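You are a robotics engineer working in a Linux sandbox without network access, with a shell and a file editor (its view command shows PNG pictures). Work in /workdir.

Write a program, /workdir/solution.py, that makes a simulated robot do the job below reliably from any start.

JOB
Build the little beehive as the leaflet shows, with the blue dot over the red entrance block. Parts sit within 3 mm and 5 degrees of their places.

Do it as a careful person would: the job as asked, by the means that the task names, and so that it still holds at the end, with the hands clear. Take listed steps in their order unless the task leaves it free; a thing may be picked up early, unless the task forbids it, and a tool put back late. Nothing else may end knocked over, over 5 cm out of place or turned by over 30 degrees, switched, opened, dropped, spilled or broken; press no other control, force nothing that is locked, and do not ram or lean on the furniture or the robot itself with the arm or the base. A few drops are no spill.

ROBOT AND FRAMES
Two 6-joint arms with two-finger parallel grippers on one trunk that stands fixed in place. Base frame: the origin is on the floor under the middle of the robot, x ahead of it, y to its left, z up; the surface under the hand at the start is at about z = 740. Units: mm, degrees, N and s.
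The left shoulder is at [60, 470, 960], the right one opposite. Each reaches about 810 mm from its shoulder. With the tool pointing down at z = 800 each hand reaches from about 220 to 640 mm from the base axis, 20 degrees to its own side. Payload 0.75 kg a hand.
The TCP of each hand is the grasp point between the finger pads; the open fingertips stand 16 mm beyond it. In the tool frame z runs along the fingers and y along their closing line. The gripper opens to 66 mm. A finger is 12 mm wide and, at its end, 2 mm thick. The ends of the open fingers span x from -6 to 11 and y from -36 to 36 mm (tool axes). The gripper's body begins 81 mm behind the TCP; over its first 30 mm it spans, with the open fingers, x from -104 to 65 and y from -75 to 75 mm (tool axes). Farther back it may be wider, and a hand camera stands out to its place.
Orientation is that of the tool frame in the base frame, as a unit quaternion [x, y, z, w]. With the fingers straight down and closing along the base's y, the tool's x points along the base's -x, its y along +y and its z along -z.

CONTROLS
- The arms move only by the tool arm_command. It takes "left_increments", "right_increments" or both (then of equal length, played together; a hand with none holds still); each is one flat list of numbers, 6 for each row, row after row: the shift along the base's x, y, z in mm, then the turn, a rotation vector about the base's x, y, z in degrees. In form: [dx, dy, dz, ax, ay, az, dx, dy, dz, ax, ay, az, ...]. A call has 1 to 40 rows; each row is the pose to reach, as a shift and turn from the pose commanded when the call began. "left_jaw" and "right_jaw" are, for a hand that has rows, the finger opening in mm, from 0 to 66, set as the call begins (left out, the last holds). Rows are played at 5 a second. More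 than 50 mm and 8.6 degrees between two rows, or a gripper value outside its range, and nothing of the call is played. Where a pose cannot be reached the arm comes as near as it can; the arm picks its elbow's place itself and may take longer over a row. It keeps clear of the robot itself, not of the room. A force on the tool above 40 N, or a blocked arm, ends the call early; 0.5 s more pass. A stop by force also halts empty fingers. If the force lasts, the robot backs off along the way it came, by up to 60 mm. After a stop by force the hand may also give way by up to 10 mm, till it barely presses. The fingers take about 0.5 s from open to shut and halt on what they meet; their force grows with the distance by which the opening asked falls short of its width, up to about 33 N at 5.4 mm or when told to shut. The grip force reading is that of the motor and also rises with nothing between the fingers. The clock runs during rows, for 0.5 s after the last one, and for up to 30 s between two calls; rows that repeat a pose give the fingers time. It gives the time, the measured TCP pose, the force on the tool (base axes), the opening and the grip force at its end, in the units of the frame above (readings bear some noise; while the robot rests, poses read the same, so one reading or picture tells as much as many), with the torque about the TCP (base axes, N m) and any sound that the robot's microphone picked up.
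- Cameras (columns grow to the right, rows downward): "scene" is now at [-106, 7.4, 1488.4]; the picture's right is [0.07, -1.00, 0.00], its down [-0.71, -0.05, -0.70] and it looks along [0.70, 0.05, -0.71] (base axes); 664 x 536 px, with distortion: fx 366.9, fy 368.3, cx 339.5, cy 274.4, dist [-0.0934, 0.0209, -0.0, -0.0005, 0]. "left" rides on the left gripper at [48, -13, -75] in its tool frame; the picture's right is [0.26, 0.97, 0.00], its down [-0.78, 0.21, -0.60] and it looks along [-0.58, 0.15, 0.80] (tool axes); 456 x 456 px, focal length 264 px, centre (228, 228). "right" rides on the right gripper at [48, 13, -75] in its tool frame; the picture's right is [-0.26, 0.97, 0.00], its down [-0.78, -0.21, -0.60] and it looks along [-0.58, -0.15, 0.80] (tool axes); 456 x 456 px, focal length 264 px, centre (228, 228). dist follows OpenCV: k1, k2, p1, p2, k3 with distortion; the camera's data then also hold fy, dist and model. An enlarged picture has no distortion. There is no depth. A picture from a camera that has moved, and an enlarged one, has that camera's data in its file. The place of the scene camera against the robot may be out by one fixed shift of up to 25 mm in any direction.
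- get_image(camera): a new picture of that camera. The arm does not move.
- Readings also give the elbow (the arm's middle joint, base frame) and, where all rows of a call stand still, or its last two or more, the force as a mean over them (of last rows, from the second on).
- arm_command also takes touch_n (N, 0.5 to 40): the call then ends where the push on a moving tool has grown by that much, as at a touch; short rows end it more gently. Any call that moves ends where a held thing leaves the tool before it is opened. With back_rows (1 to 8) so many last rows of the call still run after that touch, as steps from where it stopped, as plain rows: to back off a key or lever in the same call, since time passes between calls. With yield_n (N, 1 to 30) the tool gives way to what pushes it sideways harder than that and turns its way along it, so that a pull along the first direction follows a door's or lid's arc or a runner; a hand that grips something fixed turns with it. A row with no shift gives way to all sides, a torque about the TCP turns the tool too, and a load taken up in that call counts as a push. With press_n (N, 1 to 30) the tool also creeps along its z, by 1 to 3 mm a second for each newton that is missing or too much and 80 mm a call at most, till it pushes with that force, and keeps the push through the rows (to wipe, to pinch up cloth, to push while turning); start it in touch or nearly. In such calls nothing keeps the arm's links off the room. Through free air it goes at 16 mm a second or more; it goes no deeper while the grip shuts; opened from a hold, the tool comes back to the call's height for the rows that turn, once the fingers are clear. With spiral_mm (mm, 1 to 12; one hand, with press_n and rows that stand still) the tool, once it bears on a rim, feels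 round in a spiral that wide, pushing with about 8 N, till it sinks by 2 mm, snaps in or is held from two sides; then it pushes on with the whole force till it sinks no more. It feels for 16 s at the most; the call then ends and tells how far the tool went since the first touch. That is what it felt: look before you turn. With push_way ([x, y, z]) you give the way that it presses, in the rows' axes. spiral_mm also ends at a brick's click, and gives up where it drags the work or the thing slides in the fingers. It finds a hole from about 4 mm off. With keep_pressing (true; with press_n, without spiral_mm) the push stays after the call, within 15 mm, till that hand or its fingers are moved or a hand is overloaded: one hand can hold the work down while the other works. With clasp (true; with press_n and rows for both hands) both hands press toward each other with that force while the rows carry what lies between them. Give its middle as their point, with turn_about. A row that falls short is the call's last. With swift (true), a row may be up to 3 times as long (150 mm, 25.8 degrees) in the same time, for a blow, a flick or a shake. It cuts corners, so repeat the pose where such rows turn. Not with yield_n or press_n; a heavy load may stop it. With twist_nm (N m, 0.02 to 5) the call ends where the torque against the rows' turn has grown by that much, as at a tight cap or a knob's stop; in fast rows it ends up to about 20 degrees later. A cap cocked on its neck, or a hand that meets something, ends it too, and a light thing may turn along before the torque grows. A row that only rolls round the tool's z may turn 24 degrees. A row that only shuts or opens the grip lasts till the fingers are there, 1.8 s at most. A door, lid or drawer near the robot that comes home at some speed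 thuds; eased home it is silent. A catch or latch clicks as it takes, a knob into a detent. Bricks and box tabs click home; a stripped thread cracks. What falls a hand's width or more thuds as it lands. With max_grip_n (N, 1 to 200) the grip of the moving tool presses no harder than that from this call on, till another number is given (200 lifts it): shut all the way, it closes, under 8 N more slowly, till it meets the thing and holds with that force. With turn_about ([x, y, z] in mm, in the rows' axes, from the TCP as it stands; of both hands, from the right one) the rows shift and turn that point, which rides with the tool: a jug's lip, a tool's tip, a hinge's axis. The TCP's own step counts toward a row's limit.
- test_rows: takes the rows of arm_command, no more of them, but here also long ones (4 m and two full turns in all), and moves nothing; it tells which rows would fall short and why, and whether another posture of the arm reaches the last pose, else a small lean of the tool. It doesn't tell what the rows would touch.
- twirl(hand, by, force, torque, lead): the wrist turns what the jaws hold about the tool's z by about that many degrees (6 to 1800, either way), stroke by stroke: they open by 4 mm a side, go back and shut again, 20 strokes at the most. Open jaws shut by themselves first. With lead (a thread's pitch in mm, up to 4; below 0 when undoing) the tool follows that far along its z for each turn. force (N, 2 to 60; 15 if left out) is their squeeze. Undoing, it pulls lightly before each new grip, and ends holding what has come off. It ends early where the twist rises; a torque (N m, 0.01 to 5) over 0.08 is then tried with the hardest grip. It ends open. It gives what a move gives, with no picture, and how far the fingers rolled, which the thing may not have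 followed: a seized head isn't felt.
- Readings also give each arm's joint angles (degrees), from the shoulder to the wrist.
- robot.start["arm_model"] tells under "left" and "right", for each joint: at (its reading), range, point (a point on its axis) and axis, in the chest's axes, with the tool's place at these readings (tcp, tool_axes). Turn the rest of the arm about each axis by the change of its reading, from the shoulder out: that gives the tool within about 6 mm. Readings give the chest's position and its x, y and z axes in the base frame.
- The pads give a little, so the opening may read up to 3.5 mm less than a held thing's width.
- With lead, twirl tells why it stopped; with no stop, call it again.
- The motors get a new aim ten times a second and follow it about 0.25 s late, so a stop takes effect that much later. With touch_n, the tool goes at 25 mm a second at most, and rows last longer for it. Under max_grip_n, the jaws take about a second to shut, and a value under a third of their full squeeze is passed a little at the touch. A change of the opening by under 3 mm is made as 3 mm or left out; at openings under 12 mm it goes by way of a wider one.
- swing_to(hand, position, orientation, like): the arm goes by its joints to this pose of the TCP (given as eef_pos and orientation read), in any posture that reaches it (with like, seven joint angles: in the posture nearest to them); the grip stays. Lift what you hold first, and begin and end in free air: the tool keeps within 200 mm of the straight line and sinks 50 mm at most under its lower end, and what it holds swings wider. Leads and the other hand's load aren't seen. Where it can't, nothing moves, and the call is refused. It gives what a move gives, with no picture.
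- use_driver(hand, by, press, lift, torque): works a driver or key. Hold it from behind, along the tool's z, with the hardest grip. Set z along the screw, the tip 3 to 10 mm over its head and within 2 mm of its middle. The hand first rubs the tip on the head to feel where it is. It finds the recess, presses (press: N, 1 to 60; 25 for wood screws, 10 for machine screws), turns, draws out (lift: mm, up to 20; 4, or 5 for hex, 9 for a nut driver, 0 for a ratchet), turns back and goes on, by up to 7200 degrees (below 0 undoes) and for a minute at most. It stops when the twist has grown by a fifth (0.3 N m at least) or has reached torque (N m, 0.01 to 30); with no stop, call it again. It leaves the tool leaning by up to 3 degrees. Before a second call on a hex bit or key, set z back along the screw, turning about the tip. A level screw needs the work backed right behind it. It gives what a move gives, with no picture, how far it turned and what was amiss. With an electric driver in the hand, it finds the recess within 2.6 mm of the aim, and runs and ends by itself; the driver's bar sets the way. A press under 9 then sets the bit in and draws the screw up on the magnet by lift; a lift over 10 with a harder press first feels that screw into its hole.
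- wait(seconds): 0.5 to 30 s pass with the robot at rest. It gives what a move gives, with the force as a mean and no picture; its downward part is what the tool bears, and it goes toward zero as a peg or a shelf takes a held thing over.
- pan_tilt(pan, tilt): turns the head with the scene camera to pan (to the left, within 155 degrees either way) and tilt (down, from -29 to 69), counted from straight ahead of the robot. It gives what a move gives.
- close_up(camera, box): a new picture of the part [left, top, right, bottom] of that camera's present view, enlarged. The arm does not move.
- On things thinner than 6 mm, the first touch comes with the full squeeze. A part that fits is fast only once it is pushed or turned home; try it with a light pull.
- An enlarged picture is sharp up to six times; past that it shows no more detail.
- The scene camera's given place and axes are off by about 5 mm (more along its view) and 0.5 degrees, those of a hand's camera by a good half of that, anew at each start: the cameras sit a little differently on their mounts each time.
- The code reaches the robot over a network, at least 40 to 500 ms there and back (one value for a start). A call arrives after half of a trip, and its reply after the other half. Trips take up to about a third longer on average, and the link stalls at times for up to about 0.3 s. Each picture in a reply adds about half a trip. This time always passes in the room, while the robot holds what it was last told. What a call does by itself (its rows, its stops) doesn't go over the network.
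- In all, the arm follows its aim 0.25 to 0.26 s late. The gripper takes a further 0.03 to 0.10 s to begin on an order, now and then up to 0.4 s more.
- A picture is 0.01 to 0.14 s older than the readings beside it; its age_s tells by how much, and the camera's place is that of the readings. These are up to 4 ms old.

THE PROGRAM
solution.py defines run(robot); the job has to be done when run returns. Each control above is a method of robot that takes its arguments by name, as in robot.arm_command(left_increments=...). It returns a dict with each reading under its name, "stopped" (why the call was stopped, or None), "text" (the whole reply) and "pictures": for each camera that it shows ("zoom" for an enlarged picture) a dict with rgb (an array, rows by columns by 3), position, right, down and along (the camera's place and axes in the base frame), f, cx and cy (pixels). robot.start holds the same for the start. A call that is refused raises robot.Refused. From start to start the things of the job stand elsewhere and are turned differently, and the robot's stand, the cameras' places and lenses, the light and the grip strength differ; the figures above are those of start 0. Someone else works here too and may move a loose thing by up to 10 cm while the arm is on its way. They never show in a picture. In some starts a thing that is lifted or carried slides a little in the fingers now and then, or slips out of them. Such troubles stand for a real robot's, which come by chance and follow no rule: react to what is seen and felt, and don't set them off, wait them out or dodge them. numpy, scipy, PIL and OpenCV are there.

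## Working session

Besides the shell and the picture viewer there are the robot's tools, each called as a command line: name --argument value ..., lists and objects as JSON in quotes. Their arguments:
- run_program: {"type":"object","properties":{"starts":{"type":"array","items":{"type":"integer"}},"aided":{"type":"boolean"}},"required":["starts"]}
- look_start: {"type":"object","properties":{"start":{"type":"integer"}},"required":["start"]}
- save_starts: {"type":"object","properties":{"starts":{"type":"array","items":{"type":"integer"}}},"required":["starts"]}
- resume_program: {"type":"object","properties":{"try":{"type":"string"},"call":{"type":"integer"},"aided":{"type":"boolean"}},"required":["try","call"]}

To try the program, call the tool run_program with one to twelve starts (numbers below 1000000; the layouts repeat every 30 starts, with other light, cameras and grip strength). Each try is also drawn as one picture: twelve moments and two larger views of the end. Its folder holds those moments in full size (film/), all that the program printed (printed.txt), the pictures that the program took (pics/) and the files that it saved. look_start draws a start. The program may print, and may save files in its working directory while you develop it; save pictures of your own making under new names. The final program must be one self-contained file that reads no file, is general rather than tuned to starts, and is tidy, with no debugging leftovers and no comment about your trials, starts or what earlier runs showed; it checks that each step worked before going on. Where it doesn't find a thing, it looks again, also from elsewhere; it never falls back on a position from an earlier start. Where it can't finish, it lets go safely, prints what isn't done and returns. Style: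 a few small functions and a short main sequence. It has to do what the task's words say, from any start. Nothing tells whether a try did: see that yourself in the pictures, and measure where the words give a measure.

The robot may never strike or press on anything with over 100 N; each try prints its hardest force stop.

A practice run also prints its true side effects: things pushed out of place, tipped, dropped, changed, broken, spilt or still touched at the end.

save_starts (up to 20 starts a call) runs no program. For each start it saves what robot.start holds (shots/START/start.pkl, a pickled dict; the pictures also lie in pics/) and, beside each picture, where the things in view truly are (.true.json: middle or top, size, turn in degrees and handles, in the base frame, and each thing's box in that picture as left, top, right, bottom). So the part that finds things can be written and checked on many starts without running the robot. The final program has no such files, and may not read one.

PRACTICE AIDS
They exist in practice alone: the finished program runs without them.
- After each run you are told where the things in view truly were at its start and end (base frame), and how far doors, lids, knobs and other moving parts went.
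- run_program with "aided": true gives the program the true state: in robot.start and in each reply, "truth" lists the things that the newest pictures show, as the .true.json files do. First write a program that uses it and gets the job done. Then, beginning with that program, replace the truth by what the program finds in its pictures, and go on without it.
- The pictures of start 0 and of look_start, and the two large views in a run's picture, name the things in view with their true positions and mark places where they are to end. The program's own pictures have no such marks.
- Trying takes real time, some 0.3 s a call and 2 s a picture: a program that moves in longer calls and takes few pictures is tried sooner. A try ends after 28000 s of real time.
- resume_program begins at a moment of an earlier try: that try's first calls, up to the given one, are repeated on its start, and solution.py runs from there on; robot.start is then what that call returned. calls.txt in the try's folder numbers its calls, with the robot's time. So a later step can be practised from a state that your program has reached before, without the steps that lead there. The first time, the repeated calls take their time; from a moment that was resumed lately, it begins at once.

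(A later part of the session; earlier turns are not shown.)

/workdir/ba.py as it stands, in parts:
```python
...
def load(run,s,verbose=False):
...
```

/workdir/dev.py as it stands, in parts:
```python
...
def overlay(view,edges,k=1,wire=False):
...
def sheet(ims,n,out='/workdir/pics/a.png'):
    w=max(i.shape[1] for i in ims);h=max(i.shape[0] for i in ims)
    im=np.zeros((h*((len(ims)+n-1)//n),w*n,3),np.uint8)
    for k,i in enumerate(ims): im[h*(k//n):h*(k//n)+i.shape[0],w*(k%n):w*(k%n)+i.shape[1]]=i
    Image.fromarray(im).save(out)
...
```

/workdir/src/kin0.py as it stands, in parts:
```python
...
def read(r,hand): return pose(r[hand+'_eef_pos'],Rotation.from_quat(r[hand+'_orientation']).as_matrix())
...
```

```bash
cd /workdir && cat src/kin0.py src/exp0.py; ls src; cat lay.py; python lay.py
```

```text
import numpy as np
from scipy.spatial.transform import Rotation
def rot(v): return Rotation.from_rotvec(v, degrees=True).as_matrix()
def rx(a): return rot([a,0,0])
def ry(a): return rot([0,a,0])
def rz(a): return rot([0,0,a])
def pose(p=(0,0,0),R=np.eye(3)):
    T=np.eye(4); T[:3,:3]=R; T[:3,3]=p; return T
inv=np.linalg.inv
SIDE={'left':-1,'right':1}
WT=np.array([[0,0,1],[0,1,0],[-1,0,0.]])
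def fk(hand,q):
    s=SIDE[hand]; B=rz(s*q[0])
    el=np.array([60,-470*s,960.])+B@ry(q[1])@[60,0,300]
    F=B@ry(q[1]+q[2]-90); w=el+F@[300,0,0]
    W=F@rx(s*q[3])@ry(q[4])@rx(s*q[5])
    return pose(w+W@[199.8,0,0],W@WT)
def ik(hand,T):
    s=SIDE[hand]; w=T[:3,3]-199.8*T[:3,2]-[60,-470*s,960.]
    az=np.degrees(np.arctan2(w[1],w[0])); d=np.linalg.norm(w); a=np.hypot(60,300)
    if d>a+299: return None
    up=np.degrees(np.arcsin(w[2]/d)+np.arccos((a*a+d*d-300**2)/(2*a*d)))
    fo=np.degrees(np.arcsin(w[2]/d)-np.arccos((300**2+d*d-a*a)/(2*300*d)))
    j2=90-np.degrees(np.arctan2(60,300))-up; j3=90-j2-fo
    M=(rz(az)@ry(-fo)).T@T[:3,:3]@WT.T
    e=Rotation.from_matrix(M).as_euler('XYX',degrees=True)
    return np.array([s*az,j2,j3,s*e[0],e[1],s*e[2]])
def tool(p,az,tilt):
    """camera side toward azimuth az, fingers lean toward az by tilt"""
    return pose(p,rz(az)@ry(-tilt)@np.diag([1,-1,-1.]))
def read(r,hand): return pose(r[hand+'_eef_pos'],Rotation.from_quat(r[hand+'_orientation']).as_matrix())
def joints(r,hand): return np.delete(r[hand+'_joint angles'],2)
import pickle,time
class Log:
    def __init__(s,robot): s.robot=robot; s.last=robot.start; s.n=0; s.log=[]; s.cmd={}; s.add('start',{},robot.start)
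    def add(s,name,kw,r):
        s.log.append((s.n,name,kw,r,{h:q.copy() for h,q in s.cmd.items()}))
        if 'left_eef_pos' in r: s.last=r
    def save(s): pickle.dump(s.log,open('log.pkl','wb'))
    def __call__(s,name,**kw):
        r=getattr(s.robot,name)(**kw); s.n+=1; s.add(name,kw,r); return r
def swing(L,hand,T):
    q=ik(hand,T); L.cmd[hand]=q
    return L('swing_to',hand=hand,position=[float(x) for x in T[:3,3]],orientation=[float(x) for x in Rotation.from_matrix(T[:3,:3]).as_quat()],like=[float(x) for x in np.insert(q,2,0)])
def gotoq(L,hand,q1,**kw):
    q0=L.cmd[hand]; T0=fk(hand,q0); T=fk(hand,q1)
    n=int(max(np.abs(q1-q0).sum()/7,np.linalg.norm(T[:3,3]-T0[:3,3])/25))+1
    Q=[q0+(q1-q0)*(k+1)/n for k in range(n)]
    for i in range(0,n,38):
        rows=[]
        for q in Q[i:i+38]:
            p=fk(hand,q); rows+=list(p[:3,3]-T0[:3,3])+list(Rotation.from_matrix(p[:3,:3]@T0[:3,:3].T).as_rotvec(degrees=True))
        T0=p; L.cmd[hand]=q
        r=L('arm_command',**{hand+'_increments':[float(x) for x in rows+rows[-6:]]},**kw)
    return r
def goto(L,hand,T,**kw):
    q=ik(hand,T)
    if q is None or abs(q[5])>170 or q[4]>120: print('skip',T[:3,3]); return None
    return gotoq(L,hand,q,**kw)
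def proj(p,X):
    d=np.array(X)-p['position']; z=d@p['along']; return p['cx']+p['f']*(d@p['right'])/z, p['cy']+p['f']*(d@p['down'])/z, p['f']/z
def zoom(L,cam,p,X,size):
    u,v,s=proj(p,X); h=size*s/2; H,W=p['rgb'].shape[:2]; w=h*W/H
    u=np.clip(u,w,W-w); v=np.clip(v,h,H-h)
    return L('close_up',camera=cam,box=[int(u-w),int(v-h),int(u+w),int(v+h)])
a_geom.py
b_shape.py
d_vision.py
dims.py
e1.py
e2.py
e3.py
exp0.py
kin0.py
import json,glob,pickle
for s in range(30):
    th={}
    for c in ['scene','left','right']:
        for t in json.load(open(f'shots/{s}/pics/000_{c}.true.json'))['things']:
            th[(t['name'],tuple(t['centre']))]=t
    st=pickle.load(open(f'shots/{s}/start.pkl','rb'))
    print('==',s,st['left_eef_pos'],st['right_eef_pos'],st['head pan, tilt'], st['pictures']['scene']['position'], st['chest position'])
    print('   '+' | '.join(f"{t['name'].split()[-1][:5]} {t['centre'][0]:.0f},{t['centre'][1]:.0f},{t['centre'][2]:.0f} {t['yaw']:.0f}" for k,t in sorted(th.items()) if 'frame' not in k[0]), sum('frame' in k[0] for k in th))
    S=set((t['name'],tuple(t['size'])) for t in th.values())
    if s==0: A=S
    if S-A: print(S-A); A|=S
== 0 [349.6, 43.7, 993.4] [410.4, -349.6, 1006.5] [4.2, 45.3] [-106.     7.4 1488.4] [-0.0, 0.1, 960.1]
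   feede 433,-406,797 -73 | rack 577,-214,755 -98 | board 406,-189,754 -87 | block 620,116,748 123 | box 585,387,795 -92 | floor 481,81,766 -92 | roof 396,354,778 -97 | scree 562,-317,813 -98 5
== 1 [288.9, -1.0, 1040.5] [378.4, -428.9, 1045.7] [-2.8, 52.6] [-115.2   -4.5 1476. ] [-0.2, 0.1, 960.2]
   feede 441,-469,797 61 | leafl 676,-89,873 -95 | rack 465,-279,755 -91 | board 295,-244,754 -88 | block 253,40,748 88 | box 616,345,795 168 | floor 426,24,766 -177 | roof 363,340,778 -88 | scree 462,-383,813 -91 5
{('beehive leaflet', (420.0, 193.0, 265.0))}
== 2 [331.3, 123.7, 1021.4] [383.6, -161.9, 961.9] [4.7, 53.1] [-116.1    7.5 1475.2] [0.0, 0.1, 959.9]
   feede 486,-375,797 -113 | leafl 739,26,873 -97 | rack 545,-73,755 -98 | board 356,-70,754 -95 | block 327,277,748 -84 | box 594,389,795 -93 | floor 473,167,766 -6 | roof 407,462,778 -89 | scree 531,-176,813 -98 5
== 3 [332.9, 117.2, 1027.8] [332.8, -117.3, 1032.2] [15.7, 61.2] [-130.8   21.5 1463.3] [-0.1, 0.0, 960.1]
   feede 563,-291,797 -68 | rack 558,-99,755 -86 | board 379,-88,754 -84 | block 365,168,748 120 | box 629,487,795 -99 | floor 531,180,766 -102 | roof 433,498,778 -99 | scree 565,-203,813 -86 5
== 4 [305.8, 179.6, 1088.3] [334.7, -111.8, 1022.1] [21.2, 47.8] [-115.5   35.4 1483.9] [-0.2, 0.0, 959.9]
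   feede 337,-220,797 77 | rack 502,-63,755 -81 | board 307,-31,754 -89 | block 259,215,748 -76 | box 498,492,795 -86 | floor 438,223,766 -23 | roof 294,514,778 -87 | scree 517,-166,813 -81 5
== 5 [347.9, 60.3, 1002.9] [393.3, -468.8, 998.1] [9.1, 45.3] [-107.1   15.9 1488.3] [0.0, -0.1, 960.0]
   feede 418,-360,797 -12 | leafl 727,129,873 -81 | rack 524,-171,755 -84 | board 367,-156,754 -80 | block 272,53,748 73 | box 478,408,795 -85 | floor 409,118,766 84 | roof 276,383,778 -82 | scree 536,-274,813 -84 5
== 6 [337.6, 104.7, 1020.6] [369.2, -193.6, 990.3] [7.9, 52.0] [-115.3   12.8 1477. ] [0.0, -0.1, 960.0]
   feede 531,-382,797 106 | rack 548,-134,755 -84 | board 355,-154,754 -98 | block 639,177,748 -56 | box 599,447,795 -81 | floor 391,134,766 -154 | roof 387,463,778 -74 | scree 559,-237,813 -84 5
== 7 [350.7, 24.6, 960.3] [425.6, -414.0, 1087.0] [4.8, 58.2] [-123.5    7.  1467.4] [0.0, -0.1, 960.0]
   feede 322,-422,797 95 | leafl 737,-35,873 -98 | rack 478,-223,755 -97 | board 320,-195,754 -90 | block 277,102,748 -24 | box 570,286,795 -96 | floor 440,42,766 -99 | roof 376,366,778 76 | scree 465,-326,813 -97 5
== 8 [347.0, 60.3, 959.6] [400.8, -289.8, 1069.0] [8.6, 50.5] [-113.3   14.  1479.5] [-0.3, -0.1, 960.1]
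   feede 560,-393,797 85 | leafl 736,112,873 -83 | rack 545,-176,755 -68 | board 366,-195,754 -77 | block 286,30,748 -73 | box 499,400,795 -83 | floor 447,111,766 -83 | roof 323,365,778 -79 | scree 583,-273,813 -68 5
== 9 [325.5, 138.0, 1036.5] [345.8, -234.9, 1070.2] [11.3, 60.7] [-128.8   15.6 1463.9] [0.2, 0.0, 959.9]
   feede 279,-370,797 91 | rack 427,-130,755 -85 | board 257,-120,754 -92 | block 253,49,748 67 | box 578,440,795 167 | floor 452,141,766 -179 | roof 327,411,778 -101 | scree 437,-233,813 -85 5
== 10 [349.3, 40.9, 960.6] [350.2, -312.6, 1024.0] [10.9, 54.6] [-119.5   16.8 1472.9] [-0.1, 0.0, 960.0]
   feede 618,-442,797 -4 | leafl 767,42,873 -91 | rack 561,-227,755 -93 | board 354,-256,754 -93 | block 265,12,748 58 | box 588,410,795 162 | floor 412,44,766 78 | roof 353,331,778 -92 | scree 555,-331,813 -93 5
== 11 [335.8, 108.3, 998.7] [260.1, -127.7, 1082.3] [7.4, 45.6] [-107.1   13.1 1487.7] [-0.0, -0.0, 960.1]
   feede 619,-249,797 -62 | rack 494,-75,755 -93 | board 334,-97,754 -91 | block 306,245,748 43 | box 526,436,795 -89 | floor 483,154,766 2 | roof 340,436,778 -86 | scree 489,-178,813 -93 5
== 12 [337.4, 106.6, 1003.2] [412.1, -247.4, 988.5] [5.0, 53.6] [-116.9    7.9 1474.4] [-0.2, -0.0, 960.1]
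   feede 436,-429,797 103 | leafl 741,45,873 -87 | rack 473,-165,755 -87 | board 312,-172,754 -90 | block 564,147,748 -72 | box 493,389,795 -80 | floor 386,86,766 -85 | roof 298,385,778 -94 | scree 479,-269,813 -87 5
== 13 [307.4, 177.2, 1083.8] [332.9, -116.1, 1015.0] [15.1, 59.9] [-128.6   21.1 1465.1] [0.1, 0.1, 960.0]
   feede 535,-239,797 -124 | rack 457,-30,755 -99 | board 272,-19,754 -104 | block 299,305,748 93 | box 552,524,795 -96 | floor 462,234,766 -100 | roof 376,581,778 84 | scree 441,-133,813 -99 5
== 14 [344.9, 71.3, 986.6] [345.9, -234.7, 1091.3] [4.1, 46.5] [-107.6    7.2 1486.2] [-0.2, 0.1, 960.0]
   feede 318,-346,797 12 | leafl 717,36,873 -89 | rack 460,-197,755 -88 | board 300,-150,754 -98 | block 535,205,748 -27 | box 513,372,795 -96 | floor 371,113,766 -95 | roof 332,421,778 -92 | scree 465,-301,813 -88 5
== 15 [330.8, 125.2, 990.8] [328.9, -126.7, 1035.4] [14.6, 61.9] [-131.7   19.6 1462.2] [0.0, -0.1, 959.9]
   feede 265,-182,797 -178 | leafl 712,241,873 -90 | rack 529,-119,755 -84 | board 377,-93,754 -89 | box 477,443,795 -87 | floor 379,179,766 170 | roof 290,471,778 84 | scree 541,-223,813 -84 5
== 16 [352.1, -1.9, 960.2] [407.5, -320.0, 1041.5] [2.0, 51.2] [-113.3    3.2 1478.3] [0.0, 0.0, 959.8]
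   feede 509,-470,797 -21 | leafl 747,86,873 -91 | rack 490,-230,755 -71 | board 298,-233,754 -87 | block 338,161,748 -31 | box 493,388,795 -82 | floor 413,16,766 -178 | roof 312,333,778 -87 | scree 525,-328,813 -71 5
== 17 [288.4, 13.9, 1047.4] [430.8, -350.4, 1065.5] [2.5, 56.4] [-120.8    3.7 1470.1] [-0.0, -0.1, 960.0]
   feede 288,-442,797 172 | rack 526,-243,755 -73 | board 342,-194,754 -93 | block 273,171,748 -87 | box 572,401,795 -156 | floor 419,70,766 -107 | roof 318,369,778 -91 | scree 555,-343,813 -73 5
== 18 [341.6, 89.7, 1012.4] [401.4, -353.1, 1090.3] [-0.2, 61.8] [-1.2890e+02 -2.0000e-01  1.4623e+03] [-0.0, -0.2, 960.0]
   feede 348,-419,797 -125 | leafl 727,150,873 -93 | rack 461,-193,755 -99 | board 289,-177,754 -92 | block 543,-1,748 -111 | box 516,383,795 -98 | floor 379,95,766 -95 | roof 309,385,778 -91 | scree 446,-295,813 -99 5
== 19 [349.5, 43.8, 980.5] [382.0, -332.1, 1058.9] [2.1, 61.8] [-129.     2.9 1462.3] [0.0, -0.0, 960.0]
   feede 359,-424,797 104 | leafl 707,158,873 -88 | rack 452,-195,755 -78 | board 270,-153,754 -87 | block 225,133,748 -107 | box 478,371,795 -94 | floor 408,107,766 -93 | roof 289,379,778 -92 | scree 473,-297,813 -78 5
== 20 [328.6, 131.9, 1032.3] [385.0, -158.7, 961.1] [14.0, 51.2] [-115.9   22.7 1478.3] [-0.1, -0.0, 960.0]
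   feede 427,-264,797 100 | rack 498,-65,755 -115 | board 302,-38,754 -97 | block 273,204,748 56 | box 549,537,795 -92 | floor 423,206,766 -91 | roof 351,506,778 -84 | scree 454,-159,813 -115 5
== 21 [282.3, 61.7, 1045.9] [349.0, -228.4, 1009.7] [6.7, 48.0] [-109.7   11.5 1483.7] [0.1, -0.2, 960.0]
   feede 335,-318,797 -14 | rack 483,-142,755 -101 | board 304,-104,754 86 | block 497,276,748 -178 | box 560,413,795 -102 | floor 411,130,766 -96 | roof 367,422,778 -100 | scree 464,-244,813 -101 5
== 22 [350.1, 43.0, 1008.5] [351.3, -225.5, 1054.3] [1.7, 45.5] [-106.1    3.  1488.1] [-0.0, -0.0, 960.0]
   feede 389,-380,797 -176 | rack 571,-218,755 -93 | board 388,-188,754 -111 | block 343,109,748 44 | box 734,382,795 -169 | floor 491,65,766 -96 | roof 466,355,778 -86 | scree 565,-322,813 -93 5
== 23 [346.4, 63.2, 1018.9] [308.3, -172.8, 1089.3] [6.0, 47.6] [-109.2   10.2 1484.2] [0.1, -0.1, 960.1]
   feede 340,-323,797 -75 | leafl 757,85,873 -95 | rack 518,-167,755 -94 | board 333,-139,754 -91 | block 297,153,748 81 | box 500,373,795 -89 | floor 460,98,766 -4 | roof 313,408,778 -92 | scree 511,-271,813 -94 5
== 24 [341.8, 85.6, 984.5] [311.5, -167.9, 1071.6] [10.6, 52.8] [-117.    16.9 1475.6] [0.1, 0.1, 959.8]
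   feede 503,-371,797 2 | rack 541,-181,755 -86 | board 344,-190,754 -94 | block 308,61,748 155 | box 582,392,795 -95 | floor 495,108,766 -176 | roof 371,376,778 -97 | scree 549,-285,813 -86 5
== 25 [276.3, 85.6, 1050.0] [414.8, -295.2, 983.9] [-0.7, 59.1] [-1.247e+02 -1.100e+00  1.466e+03] [-0.0, 0.1, 960.0]
   feede 347,-363,797 -78 | rack 532,-191,755 -97 | board 379,-156,754 -96 | block 363,96,748 -96 | box 675,398,795 -98 | floor 506,74,766 -97 | roof 454,353,778 80 | scree 519,-294,813 -97 5
== 26 [351.8, -1.3, 958.9] [347.7, -323.7, 1051.6] [-3.3, 58.7] [-124.3   -4.8 1466.7] [0.2, -0.1, 960.1]
   feede 268,-506,797 -57 | leafl 678,-71,873 -89 | rack 457,-265,755 -93 | board 284,-268,754 -80 | block 256,-49,748 122 | box 505,286,795 -95 | floor 417,2,766 -90 | roof 307,336,778 -89 | scree 453,-369,813 -93 5
== 27 [388.0, 151.9, 962.2] [361.8, -209.0, 1016.1] [10.5, 49.6] [-112.7   17.5 1481. ] [-0.1, 0.1, 959.9]
   feede 426,-287,797 79 | leafl 715,93,873 -95 | rack 483,-87,755 -105 | board 288,-83,754 -98 | block 271,202,748 180 | box 627,482,795 169 | floor 472,146,766 177 | roof 352,486,778 -88 | scree 456,-187,813 -105 5
== 28 [348.6, 54.9, 992.6] [335.0, -250.3, 1051.9] [1.0, 45.4] [-106.     1.9 1488.2] [0.1, -0.0, 960.1]
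   feede 526,-367,797 83 | leafl 749,35,873 -93 | rack 490,-187,755 -96 | board 293,-174,754 -97 | block 291,161,748 -87 | box 570,361,795 -88 | floor 454,82,766 -99 | roof 389,366,778 -94 | scree 478,-290,813 -96 5
== 29 [269.5, 105.6, 1070.8] [321.1, -147.4, 1027.8] [13.0, 48.5] [-112.2   21.8 1482.9] [-0.1, -0.1, 959.9]
   feede 273,130,797 -8 | rack 508,-153,755 -87 | board 349,-117,754 -80 | block 524,250,748 -61 | box 492,430,795 -90 | floor 403,159,766 -87 | roof 292,461,778 -83 | scree 512,-256,813 -87 5
```

View /workdir/start0/pics/000_scene.png

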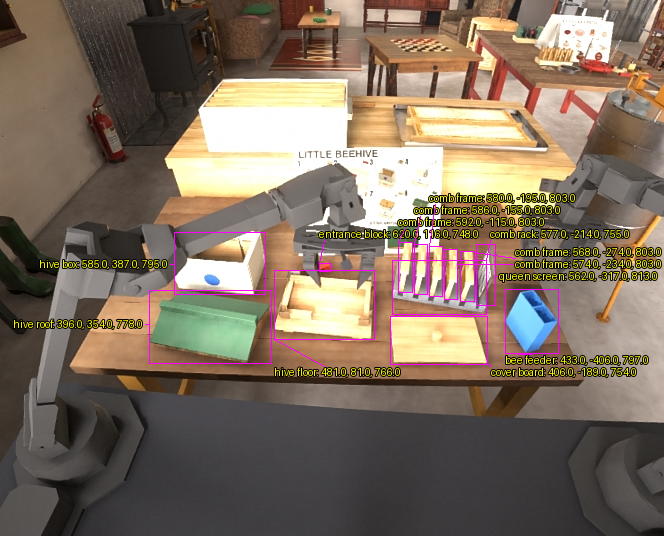

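```bash
cd /workdir && ls pics runs/* | head -100; cat src/e2.py src/e3.py; cat ba_f.py
```

```text
pics:
a.png
b.png
ov0.png
ov12.png
ov18.png
ov24.png
ov6.png

runs/002_start1:
pics

runs/004_start0:
calls.txt
film.png
printed.txt
solution.py

runs/005_start0:
calls.txt
film.png
log.pkl
printed.txt
solution.py

runs/006_start12:
calls.txt
film.png
log.pkl
printed.txt
solution.py

runs/006_start2:
calls.txt
film.png
log.pkl
printed.txt
solution.py

runs/006_start5:
calls.txt
film.png
log.pkl
printed.txt
solution.py

runs/007_start12:
calls.txt
film.png
log.pkl
printed.txt
solution.py

runs/007_start2:
calls.txt
film.png
log.pkl
printed.txt
solution.py

runs/007_start7:
calls.txt
film.png
log.pkl
printed.txt
solution.py
def run(robot):
    L=Log(robot)
    try: main(L)
    finally: L.save()
def main(L):
    swing(L,'right',tool([300,-500,1080],180,0)); swing(L,'left',tool([300,500,1080],180,0))
    L('pan_tilt',pan=6,tilt=52)
    r=L('get_image',camera='scene'); p=r['pictures']['scene']; th={t['name'].split()[-1]:t for t in r['truth']}
    for n,s in (('floor',230),('box',230),('roof',240),('rack',280),('board',200),('feeder',170),('block',120)):
        if n in th: zoom(L,'scene',p,np.array(th[n]['centre'])+[0,0,40*(n=='rack')],s)
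    c=np.array(th['floor']['centre']); 
    for T in (tool(c+[-40,40,190],-10,25),):
        q=ik('left',T); gotoq(L,'left',q)
        for k,a in enumerate([1,2,3,4,5,6,5,4,3,2,1,0,-1,-2,-3,-4,-5,-6,-5,-4,-3,-2,-1,0,1,2]):
            gotoq(L,'left',q+a*np.array([.4,.4,-.4,.8,.8,.8]))
            if k%2: L('get_image',camera='left')
        L('wait',seconds=3); L('wait',seconds=10); L('get_image',camera='left')
    def look(hand,X,az,t,d):
        T=tool(X,az,t); T[:3,3]+=T[:3,:3]@[48-d*-0.35*0+0,0,-75]*-1+T[:3,:3]@np.array([0.4,0,-0.92])*d
        if goto(L,hand,T):
            L('get_image',camera=hand); L('close_up',camera=hand,box=[114,50,342,278])
    for az,t in ((0,50),(-70,50),(-130,20),(150,-10)): look('left',c,az,t,300)
    c=np.array(th['box']['centre'])+[0,0,30]
    for az,t in ((40,40),(-60,40),(-110,25),(150,-10),(90,20)): look('left',c,az,t,280)
    c=np.array(th['roof']['centre'])
    for az,t in ((-80,60),(90,30)): look('left',c,az,t,330)
    goto(L,'left',tool([300,500,1080],180,0))
    c=np.array(th['rack']['centre'])+[0,0,50]
    for az,t in ((70,70),(-10,50)): look('right',c,az,t,300)
    c=np.array(th['feeder']['centre'])+[0,0,30]
    for az,t in ((70,30),(180,0)): look('right',c,az,t,240)
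    c=np.array(th['board']['centre'])
    for az,t in ((80,60),): look('right',c,az,t,300)
    goto(L,'right',tool([330,-300,1000],180,0))
    for j in (66,45,25,0):
        gotoq(L,'right',L.cmd['right'],right_jaw=j); L('wait',seconds=1); L('get_image',camera='right')
TH={2: {'floor': [473.0, 167.0, 766.0], 'block': [327.0, 277.0, 748.0], 'box': [594.0, 389.0, 795.0], 'screen': [531.0, -176.0, 813.0], 'feeder': [486.0, -375.0, 797.0], 'frame': [537.0, -133.0, 803.0], 'board': [356.0, -70.0, 754.0], 'roof': [407.0, 462.0, 778.0], 'rack': [545.0, -73.0, 755.0], 'leaflet': [739.0, 26.0, 873.0]}, 12: {'floor': [386.0, 86.0, 766.0], 'block': [564.0, 147.0, 748.0], 'box': [493.0, 389.0, 795.0], 'screen': [479.0, -269.0, 813.0], 'feeder': [436.0, -429.0, 797.0], 'frame': [477.0, -225.0, 803.0], 'board': [312.0, -172.0, 754.0], 'roof': [298.0, 385.0, 778.0], 'rack': [473.0, -165.0, 755.0], 'leaflet': [741.0, 45.0, 873.0]}, 7: {'floor': [440.0, 42.0, 766.0], 'block': [277.0, 102.0, 748.0], 'box': [570.0, 286.0, 795.0], 'screen': [465.0, -326.0, 813.0], 'feeder': [322.0, -422.0, 797.0], 'frame': [470.0, -283.0, 803.0], 'board': [320.0, -195.0, 754.0], 'roof': [376.0, 366.0, 778.0], 'rack': [478.0, -223.0, 755.0], 'leaflet': [737.0, -35.0, 873.0]}}
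def run(robot):
    L=Log(robot)
    try: main(L)
    finally: L.save()
def main(L):
    f=[t for t in L.last['truth'] if t['name']=='hive roof'][0]['centre']
    th=min(TH.values(),key=lambda t:np.linalg.norm(np.array(t['roof'])-f))
    swing(L,'right',tool([300,-500,1080],180,0)); swing(L,'left',tool([300,500,1080],180,0))
    L('pan_tilt',pan=0,tilt=50)
    r=L('get_image',camera='scene'); p=r['pictures']['scene']
    for n,s in (('rack',260),('board',200),('feeder',170),('screen',170)):
        zoom(L,'scene',p,np.array(th[n])+[0,0,40*(n=='rack')],s)
    def look(hand,X,az,t,d):
        T=tool(X,az,t); T[:3,3]+=T[:3,:3]@[48,0,-75]*-1+T[:3,:3]@np.array([0.4,0,-0.92])*d
        if T[2,3]>900 and goto(L,hand,T):
            L('get_image',camera=hand); L('close_up',camera=hand,box=[114,50,342,278])
    c=np.array(th['rack'])+[0,0,70]
    for az,t in ((70,65),(-10,60),(20,30)): look('right',c,az,t,300)
    c=np.array(th['screen'])
    for az,t in ((80,65),): look('right',c,az,t,320)
    c=np.array(th['feeder'])+[0,0,30]
    for az,t in ((70,30),(180,0),(30,55)): look('right',c,az,t,260)
    c=np.array(th['board'])
    for az,t in ((80,60),(120,20)): look('right',c,az,t,340)
    goto(L,'right',tool([300,-120,1000],180,0))
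    for j in (66,45,25,0):
        gotoq(L,'right',L.cmd['right'],right_jaw=j); L('wait',seconds=1); L('get_image',camera='right')
    for az,t,j in ((180,45,40),(90,0,40),(45,0,10),(135,0,66)):
        T=tool([300,-120,1020],az,t)
        if az==180: T=tool([300,-120,1020],180,-45)
        if goto(L,'right',T,right_jaw=j): zoom(L,'scene',p,T[:3,3]-T[:3,2]*80,300); L('get_image',camera='right')
    T=tool([300,-120,1020],90,0); T[:3,:3]=ry(-45)@T[:3,:3]
    if goto(L,'right',T,right_jaw=10): zoom(L,'scene',p,T[:3,3]-T[:3,2]*80,300); zoom(L,'scene',p,T[:3,3]-T[:3,2]*20,130)
    goto(L,'right',tool([300,-500,1080],180,0))
    goto(L,'left',tool([330,100,1000],180,0))
    for j in (66,45,25,0):
        gotoq(L,'left',L.cmd['left'],left_jaw=j); L('wait',seconds=1); L('get_image',camera='left')
exec(open('dev.py').read())
SH={k:Shape(v) for k,v in models(D).items()}
def edges_of(views,targets,bodies):
    f=[Edges(v,b,v.only) for v in views for b in v.only[:2]]
    return [e for e in f if len(e)>=5]
groups=[]
def group(hand,items):
    h,cam,_=make_hand(SH,hand,campose(items[0][0])@inv(MOUNT[hand]),0); V=[];A=[]
    for p,o in items:
        F=make_hand(SH,hand,h.local,o)[2]
        for f in F: f.parent=h
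        v=View(p,cam); v.only=F; V.append(v); A+=F
    free={cam:(2.5,2.5,3.5,.3,.3,.3)}; an={cam:cam.local}
    search(V,A,A,free); search(V,A,A,{cam:(1,1,2,.1,.1,.1)}); groups.append((V,[a for a in A if 'finger' in a.name],A,free,an))
for rep in range(2):
    groups=[]; SH={k:Shape(v) for k,v in models(D).items()}
    for s in (2,7,12):
        for h in MOUNT:
            group(h,[(p,r[c+'_opening']) for n,c,p,r,z in logviews(f'runs/007_start{s}/log.pkl') if c==h and not z and (n==0 or n>38)])
    for s in range(0,30):
        r=pickle.load(open(f'shots/{s}/start.pkl','rb'))
        for h in MOUNT: group(h,[(r['pictures'][h],66)])
    D=adjust(D,'fx0 fx1 ftz ft fy0 fcx fcy fex fey fhx fhy'.split(),groups,5)
    A=np.array([twist(inv(an[list(an)[0]])@list(an)[0].local) for *_,an in groups]); print(A[6:].mean(0),A[6:].std(0)); print(A[:6]); print(A[[10,11,20,21,30,31]])
ims=[]
for k,j in ((0,0),(0,2),(0,3),(0,4),(3,0),(3,2),(3,3),(3,4)):
    v,F,_,free,an=groups[k]; E,_=refine(v,F,F,free,an); ims.append(overlay(v[j],E))
sheet(ims,4)
```

```bash
cd /workdir && cat > ba2.py <<'E'
src=open('ba.py').read().split("if __name__")[0]; exec(src)
ALL={}
for run,s in (('006',2),('006',5),('006',12),('007',2),('007',7),('007',12)):
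    ALL[run,s]=load(run,s)
    print(run,s,[(d['n'],d['c'][0],round(float(d['sup']),2)) for d in ALL[run,s]])
E
time python ba2.py
```

```text
006 2 [(5, 's', 0.55), (6, 's', 0.52), (7, 's', 0.49), (8, 's', 0.68), (9, 's', 0.81), (10, 's', 0.43), (15, 'l', 0.61), (18, 'l', 0.62), (21, 'l', 0.61), (24, 'l', 0.61), (27, 'l', 0.62), (30, 'l', 0.61), (33, 'l', 0.53), (36, 'l', 0.57), (39, 'l', 0.53), (42, 'l', 0.56), (45, 'l', 0.58), (48, 'l', 0.59), (51, 'l', 0.61), (54, 'l', 0.61), (56, 'l', 0.57), (57, 'l', 0.54), (60, 'l', 0.58), (61, 'l', 0.6), (63, 'l', 0.55), (64, 'l', 0.62), (66, 'l', 0.54), (67, 'l', 0.63), (69, 'l', 0.52), (70, 'l', 0.51), (73, 'l', 0.54), (74, 'l', 0.54), (76, 'l', 0.56), (77, 'l', 0.55), (79, 'l', 0.56), (80, 'l', 0.46), (83, 'l', 0.52), (84, 'l', 0.49)]
006 5 [(5, 's', 0.59), (6, 's', 0.55), (7, 's', 0.3), (8, 's', 0.59), (9, 's', 0.73), (10, 's', 0.47), (15, 'l', 0.56), (18, 'l', 0.53), (21, 'l', 0.56), (24, 'l', 0.54), (27, 'l', 0.55), (30, 'l', 0.57), (33, 'l', 0.57), (36, 'l', 0.55), (39, 'l', 0.51), (42, 'l', 0.51), (45, 'l', 0.55), (48, 'l', 0.57), (51, 'l', 0.56), (54, 'l', 0.56), (56, 'l', 0.53), (57, 'l', 0.62), (60, 'l', 0.5), (61, 'l', 0.56), (63, 'l', 0.5), (64, 'l', 0.65), (66, 'l', 0.52), (67, 'l', 0.61), (69, 'l', 0.49), (70, 'l', 0.46), (73, 'l', 0.58), (74, 'l', 0.54), (76, 'l', 0.52), (77, 'l', 0.55), (79, 'l', 0.53), (80, 'l', 0.51), (82, 'l', 0.57), (83, 'l', 0.54), (86, 'l', 0.49), (87, 'l', 0.41), (89, 'l', 0.48), (90, 'l', 0.44)]
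006 12 [(5, 's', 0.62), (6, 's', 0.56), (7, 's', 0.51), (8, 's', 0.61), (9, 's', 0.77), (10, 's', 0.49), (15, 'l', 0.59), (18, 'l', 0.6), (21, 'l', 0.57), (24, 'l', 0.58), (27, 'l', 0.57), (30, 'l', 0.57), (33, 'l', 0.53), (36, 'l', 0.53), (39, 'l', 0.54), (42, 'l', 0.53), (45, 'l', 0.54), (48, 'l', 0.54), (51, 'l', 0.58), (54, 'l', 0.58), (56, 'l', 0.54), (57, 'l', 0.52), (60, 'l', 0.55), (61, 'l', 0.63), (63, 'l', 0.52), (64, 'l', 0.71), (66, 'l', 0.52), (67, 'l', 0.5), (69, 'l', 0.5), (70, 'l', 0.48), (73, 'l', 0.57), (74, 'l', 0.54), (76, 'l', 0.52), (77, 'l', 0.49), (79, 'l', 0.52), (80, 'l', 0.52), (82, 'l', 0.58), (83, 'l', 0.52), (86, 'l', 0.5), (87, 'l', 0.46), (89, 'l', 0.52), (90, 'l', 0.5)]
007 2 [(5, 's', 0.67), (6, 's', 0.7), (7, 's', 0.82), (8, 's', 0.67), (10, 'r', 0.59), (11, 'r', 0.54), (14, 'r', 0.65), (15, 'r', 0.64), (17, 'r', 0.63), (18, 'r', 0.63), (21, 'r', 0.62), (22, 'r', 0.55), (24, 'r', 0.57), (25, 'r', 0.67), (27, 'r', 0.72), (28, 'r', 0.8), (31, 'r', 0.65), (32, 'r', 0.67), (34, 'r', 0.62), (35, 'r', 0.48), (38, 'r', 0.66), (39, 'r', 0.79), (43, 'r', 0.66), (46, 'r', 0.69), (49, 'r', 0.69), (52, 'r', 0.7), (55, 'r', 0.59), (58, 'r', 0.77), (62, 'r', 0.88), (66, 'r', 0.69), (71, 'l', 0.58), (74, 'l', 0.58), (77, 'l', 0.56), (80, 'l', 0.56)]
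007 7 [(5, 's', 0.59), (6, 's', 0.62), (7, 's', 0.76), (8, 's', 0.65), (10, 'r', 0.54), (11, 'r', 0.54), (14, 'r', 0.57), (15, 'r', 0.57), (17, 'r', 0.62), (18, 'r', 0.55), (21, 'r', 0.55), (22, 'r', 0.58), (24, 'r', 0.56), (25, 'r', 0.64), (27, 'r', 0.56), (28, 'r', 0.67), (30, 'r', 0.58), (31, 'r', 0.62), (33, 'r', 0.53), (34, 'r', 0.43), (36, 'r', 0.59), (37, 'r', 0.51), (41, 'r', 0.56), (44, 'r', 0.57), (47, 'r', 0.59), (50, 'r', 0.6), (53, 'r', 0.56), (56, 'r', 0.6), (60, 'r', 0.71), (64, 'r', 0.57), (69, 'l', 0.58), (72, 'l', 0.56), (75, 'l', 0.56), (78, 'l', 0.54)]
007 12 [(5, 's', 0.61), (6, 's', 0.61), (7, 's', 0.78), (8, 's', 0.62), (10, 'r', 0.61), (11, 'r', 0.57), (14, 'r', 0.63), (15, 'r', 0.66), (17, 'r', 0.64), (18, 'r', 0.58), (21, 'r', 0.59), (22, 'r', 0.52), (24, 'r', 0.59), (25, 'r', 0.69), (27, 'r', 0.68), (28, 'r', 0.83), (30, 'r', 0.68), (31, 'r', 0.8), (33, 'r', 0.56), (34, 'r', 0.55), (36, 'r', 0.63), (37, 'r', 0.77), (41, 'r', 0.63), (44, 'r', 0.63), (47, 'r', 0.63), (50, 'r', 0.68), (53, 'r', 0.64), (56, 'r', 0.62), (60, 'r', 0.63), (64, 'r', 0.6), (69, 'l', 0.51), (72, 'l', 0.51), (75, 'l', 0.51), (78, 'l', 0.52)]
real	0m58.427s
user	1m33.571s
sys	0m2.823s
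```

```bash
cd /workdir && export OMP_NUM_THREADS=1 OPENBLAS_NUM_THREADS=1 && cat >> ba2.py <<'E'
pickle.dump({k:[(d['n'],list(d['free'])[0].local) for d in v] for k,v in ALL.items()},open('ba_cams.pkl','wb'))
def get(run,s,n): return [d for d in ALL[run,s] if d['n']==n][0]
for name,items in dict(f=[('006',2,57),('006',2,61),('006',5,57),('006',12,64)],b=[('006',2,70),('006',2,74),('006',5,74),('006',5,80)],r=[('006',2,84),('006',5,87),('006',5,90),('006',12,90)]).items():
    sheet([overlay(get(*i)['v'],get(*i)['E'],2) for i in items],2,f'pics/{name}.png')
E
time python ba2.py >/dev/null
```

```text
real	1m4.033s
user	1m2.615s
sys	0m2.289s
```

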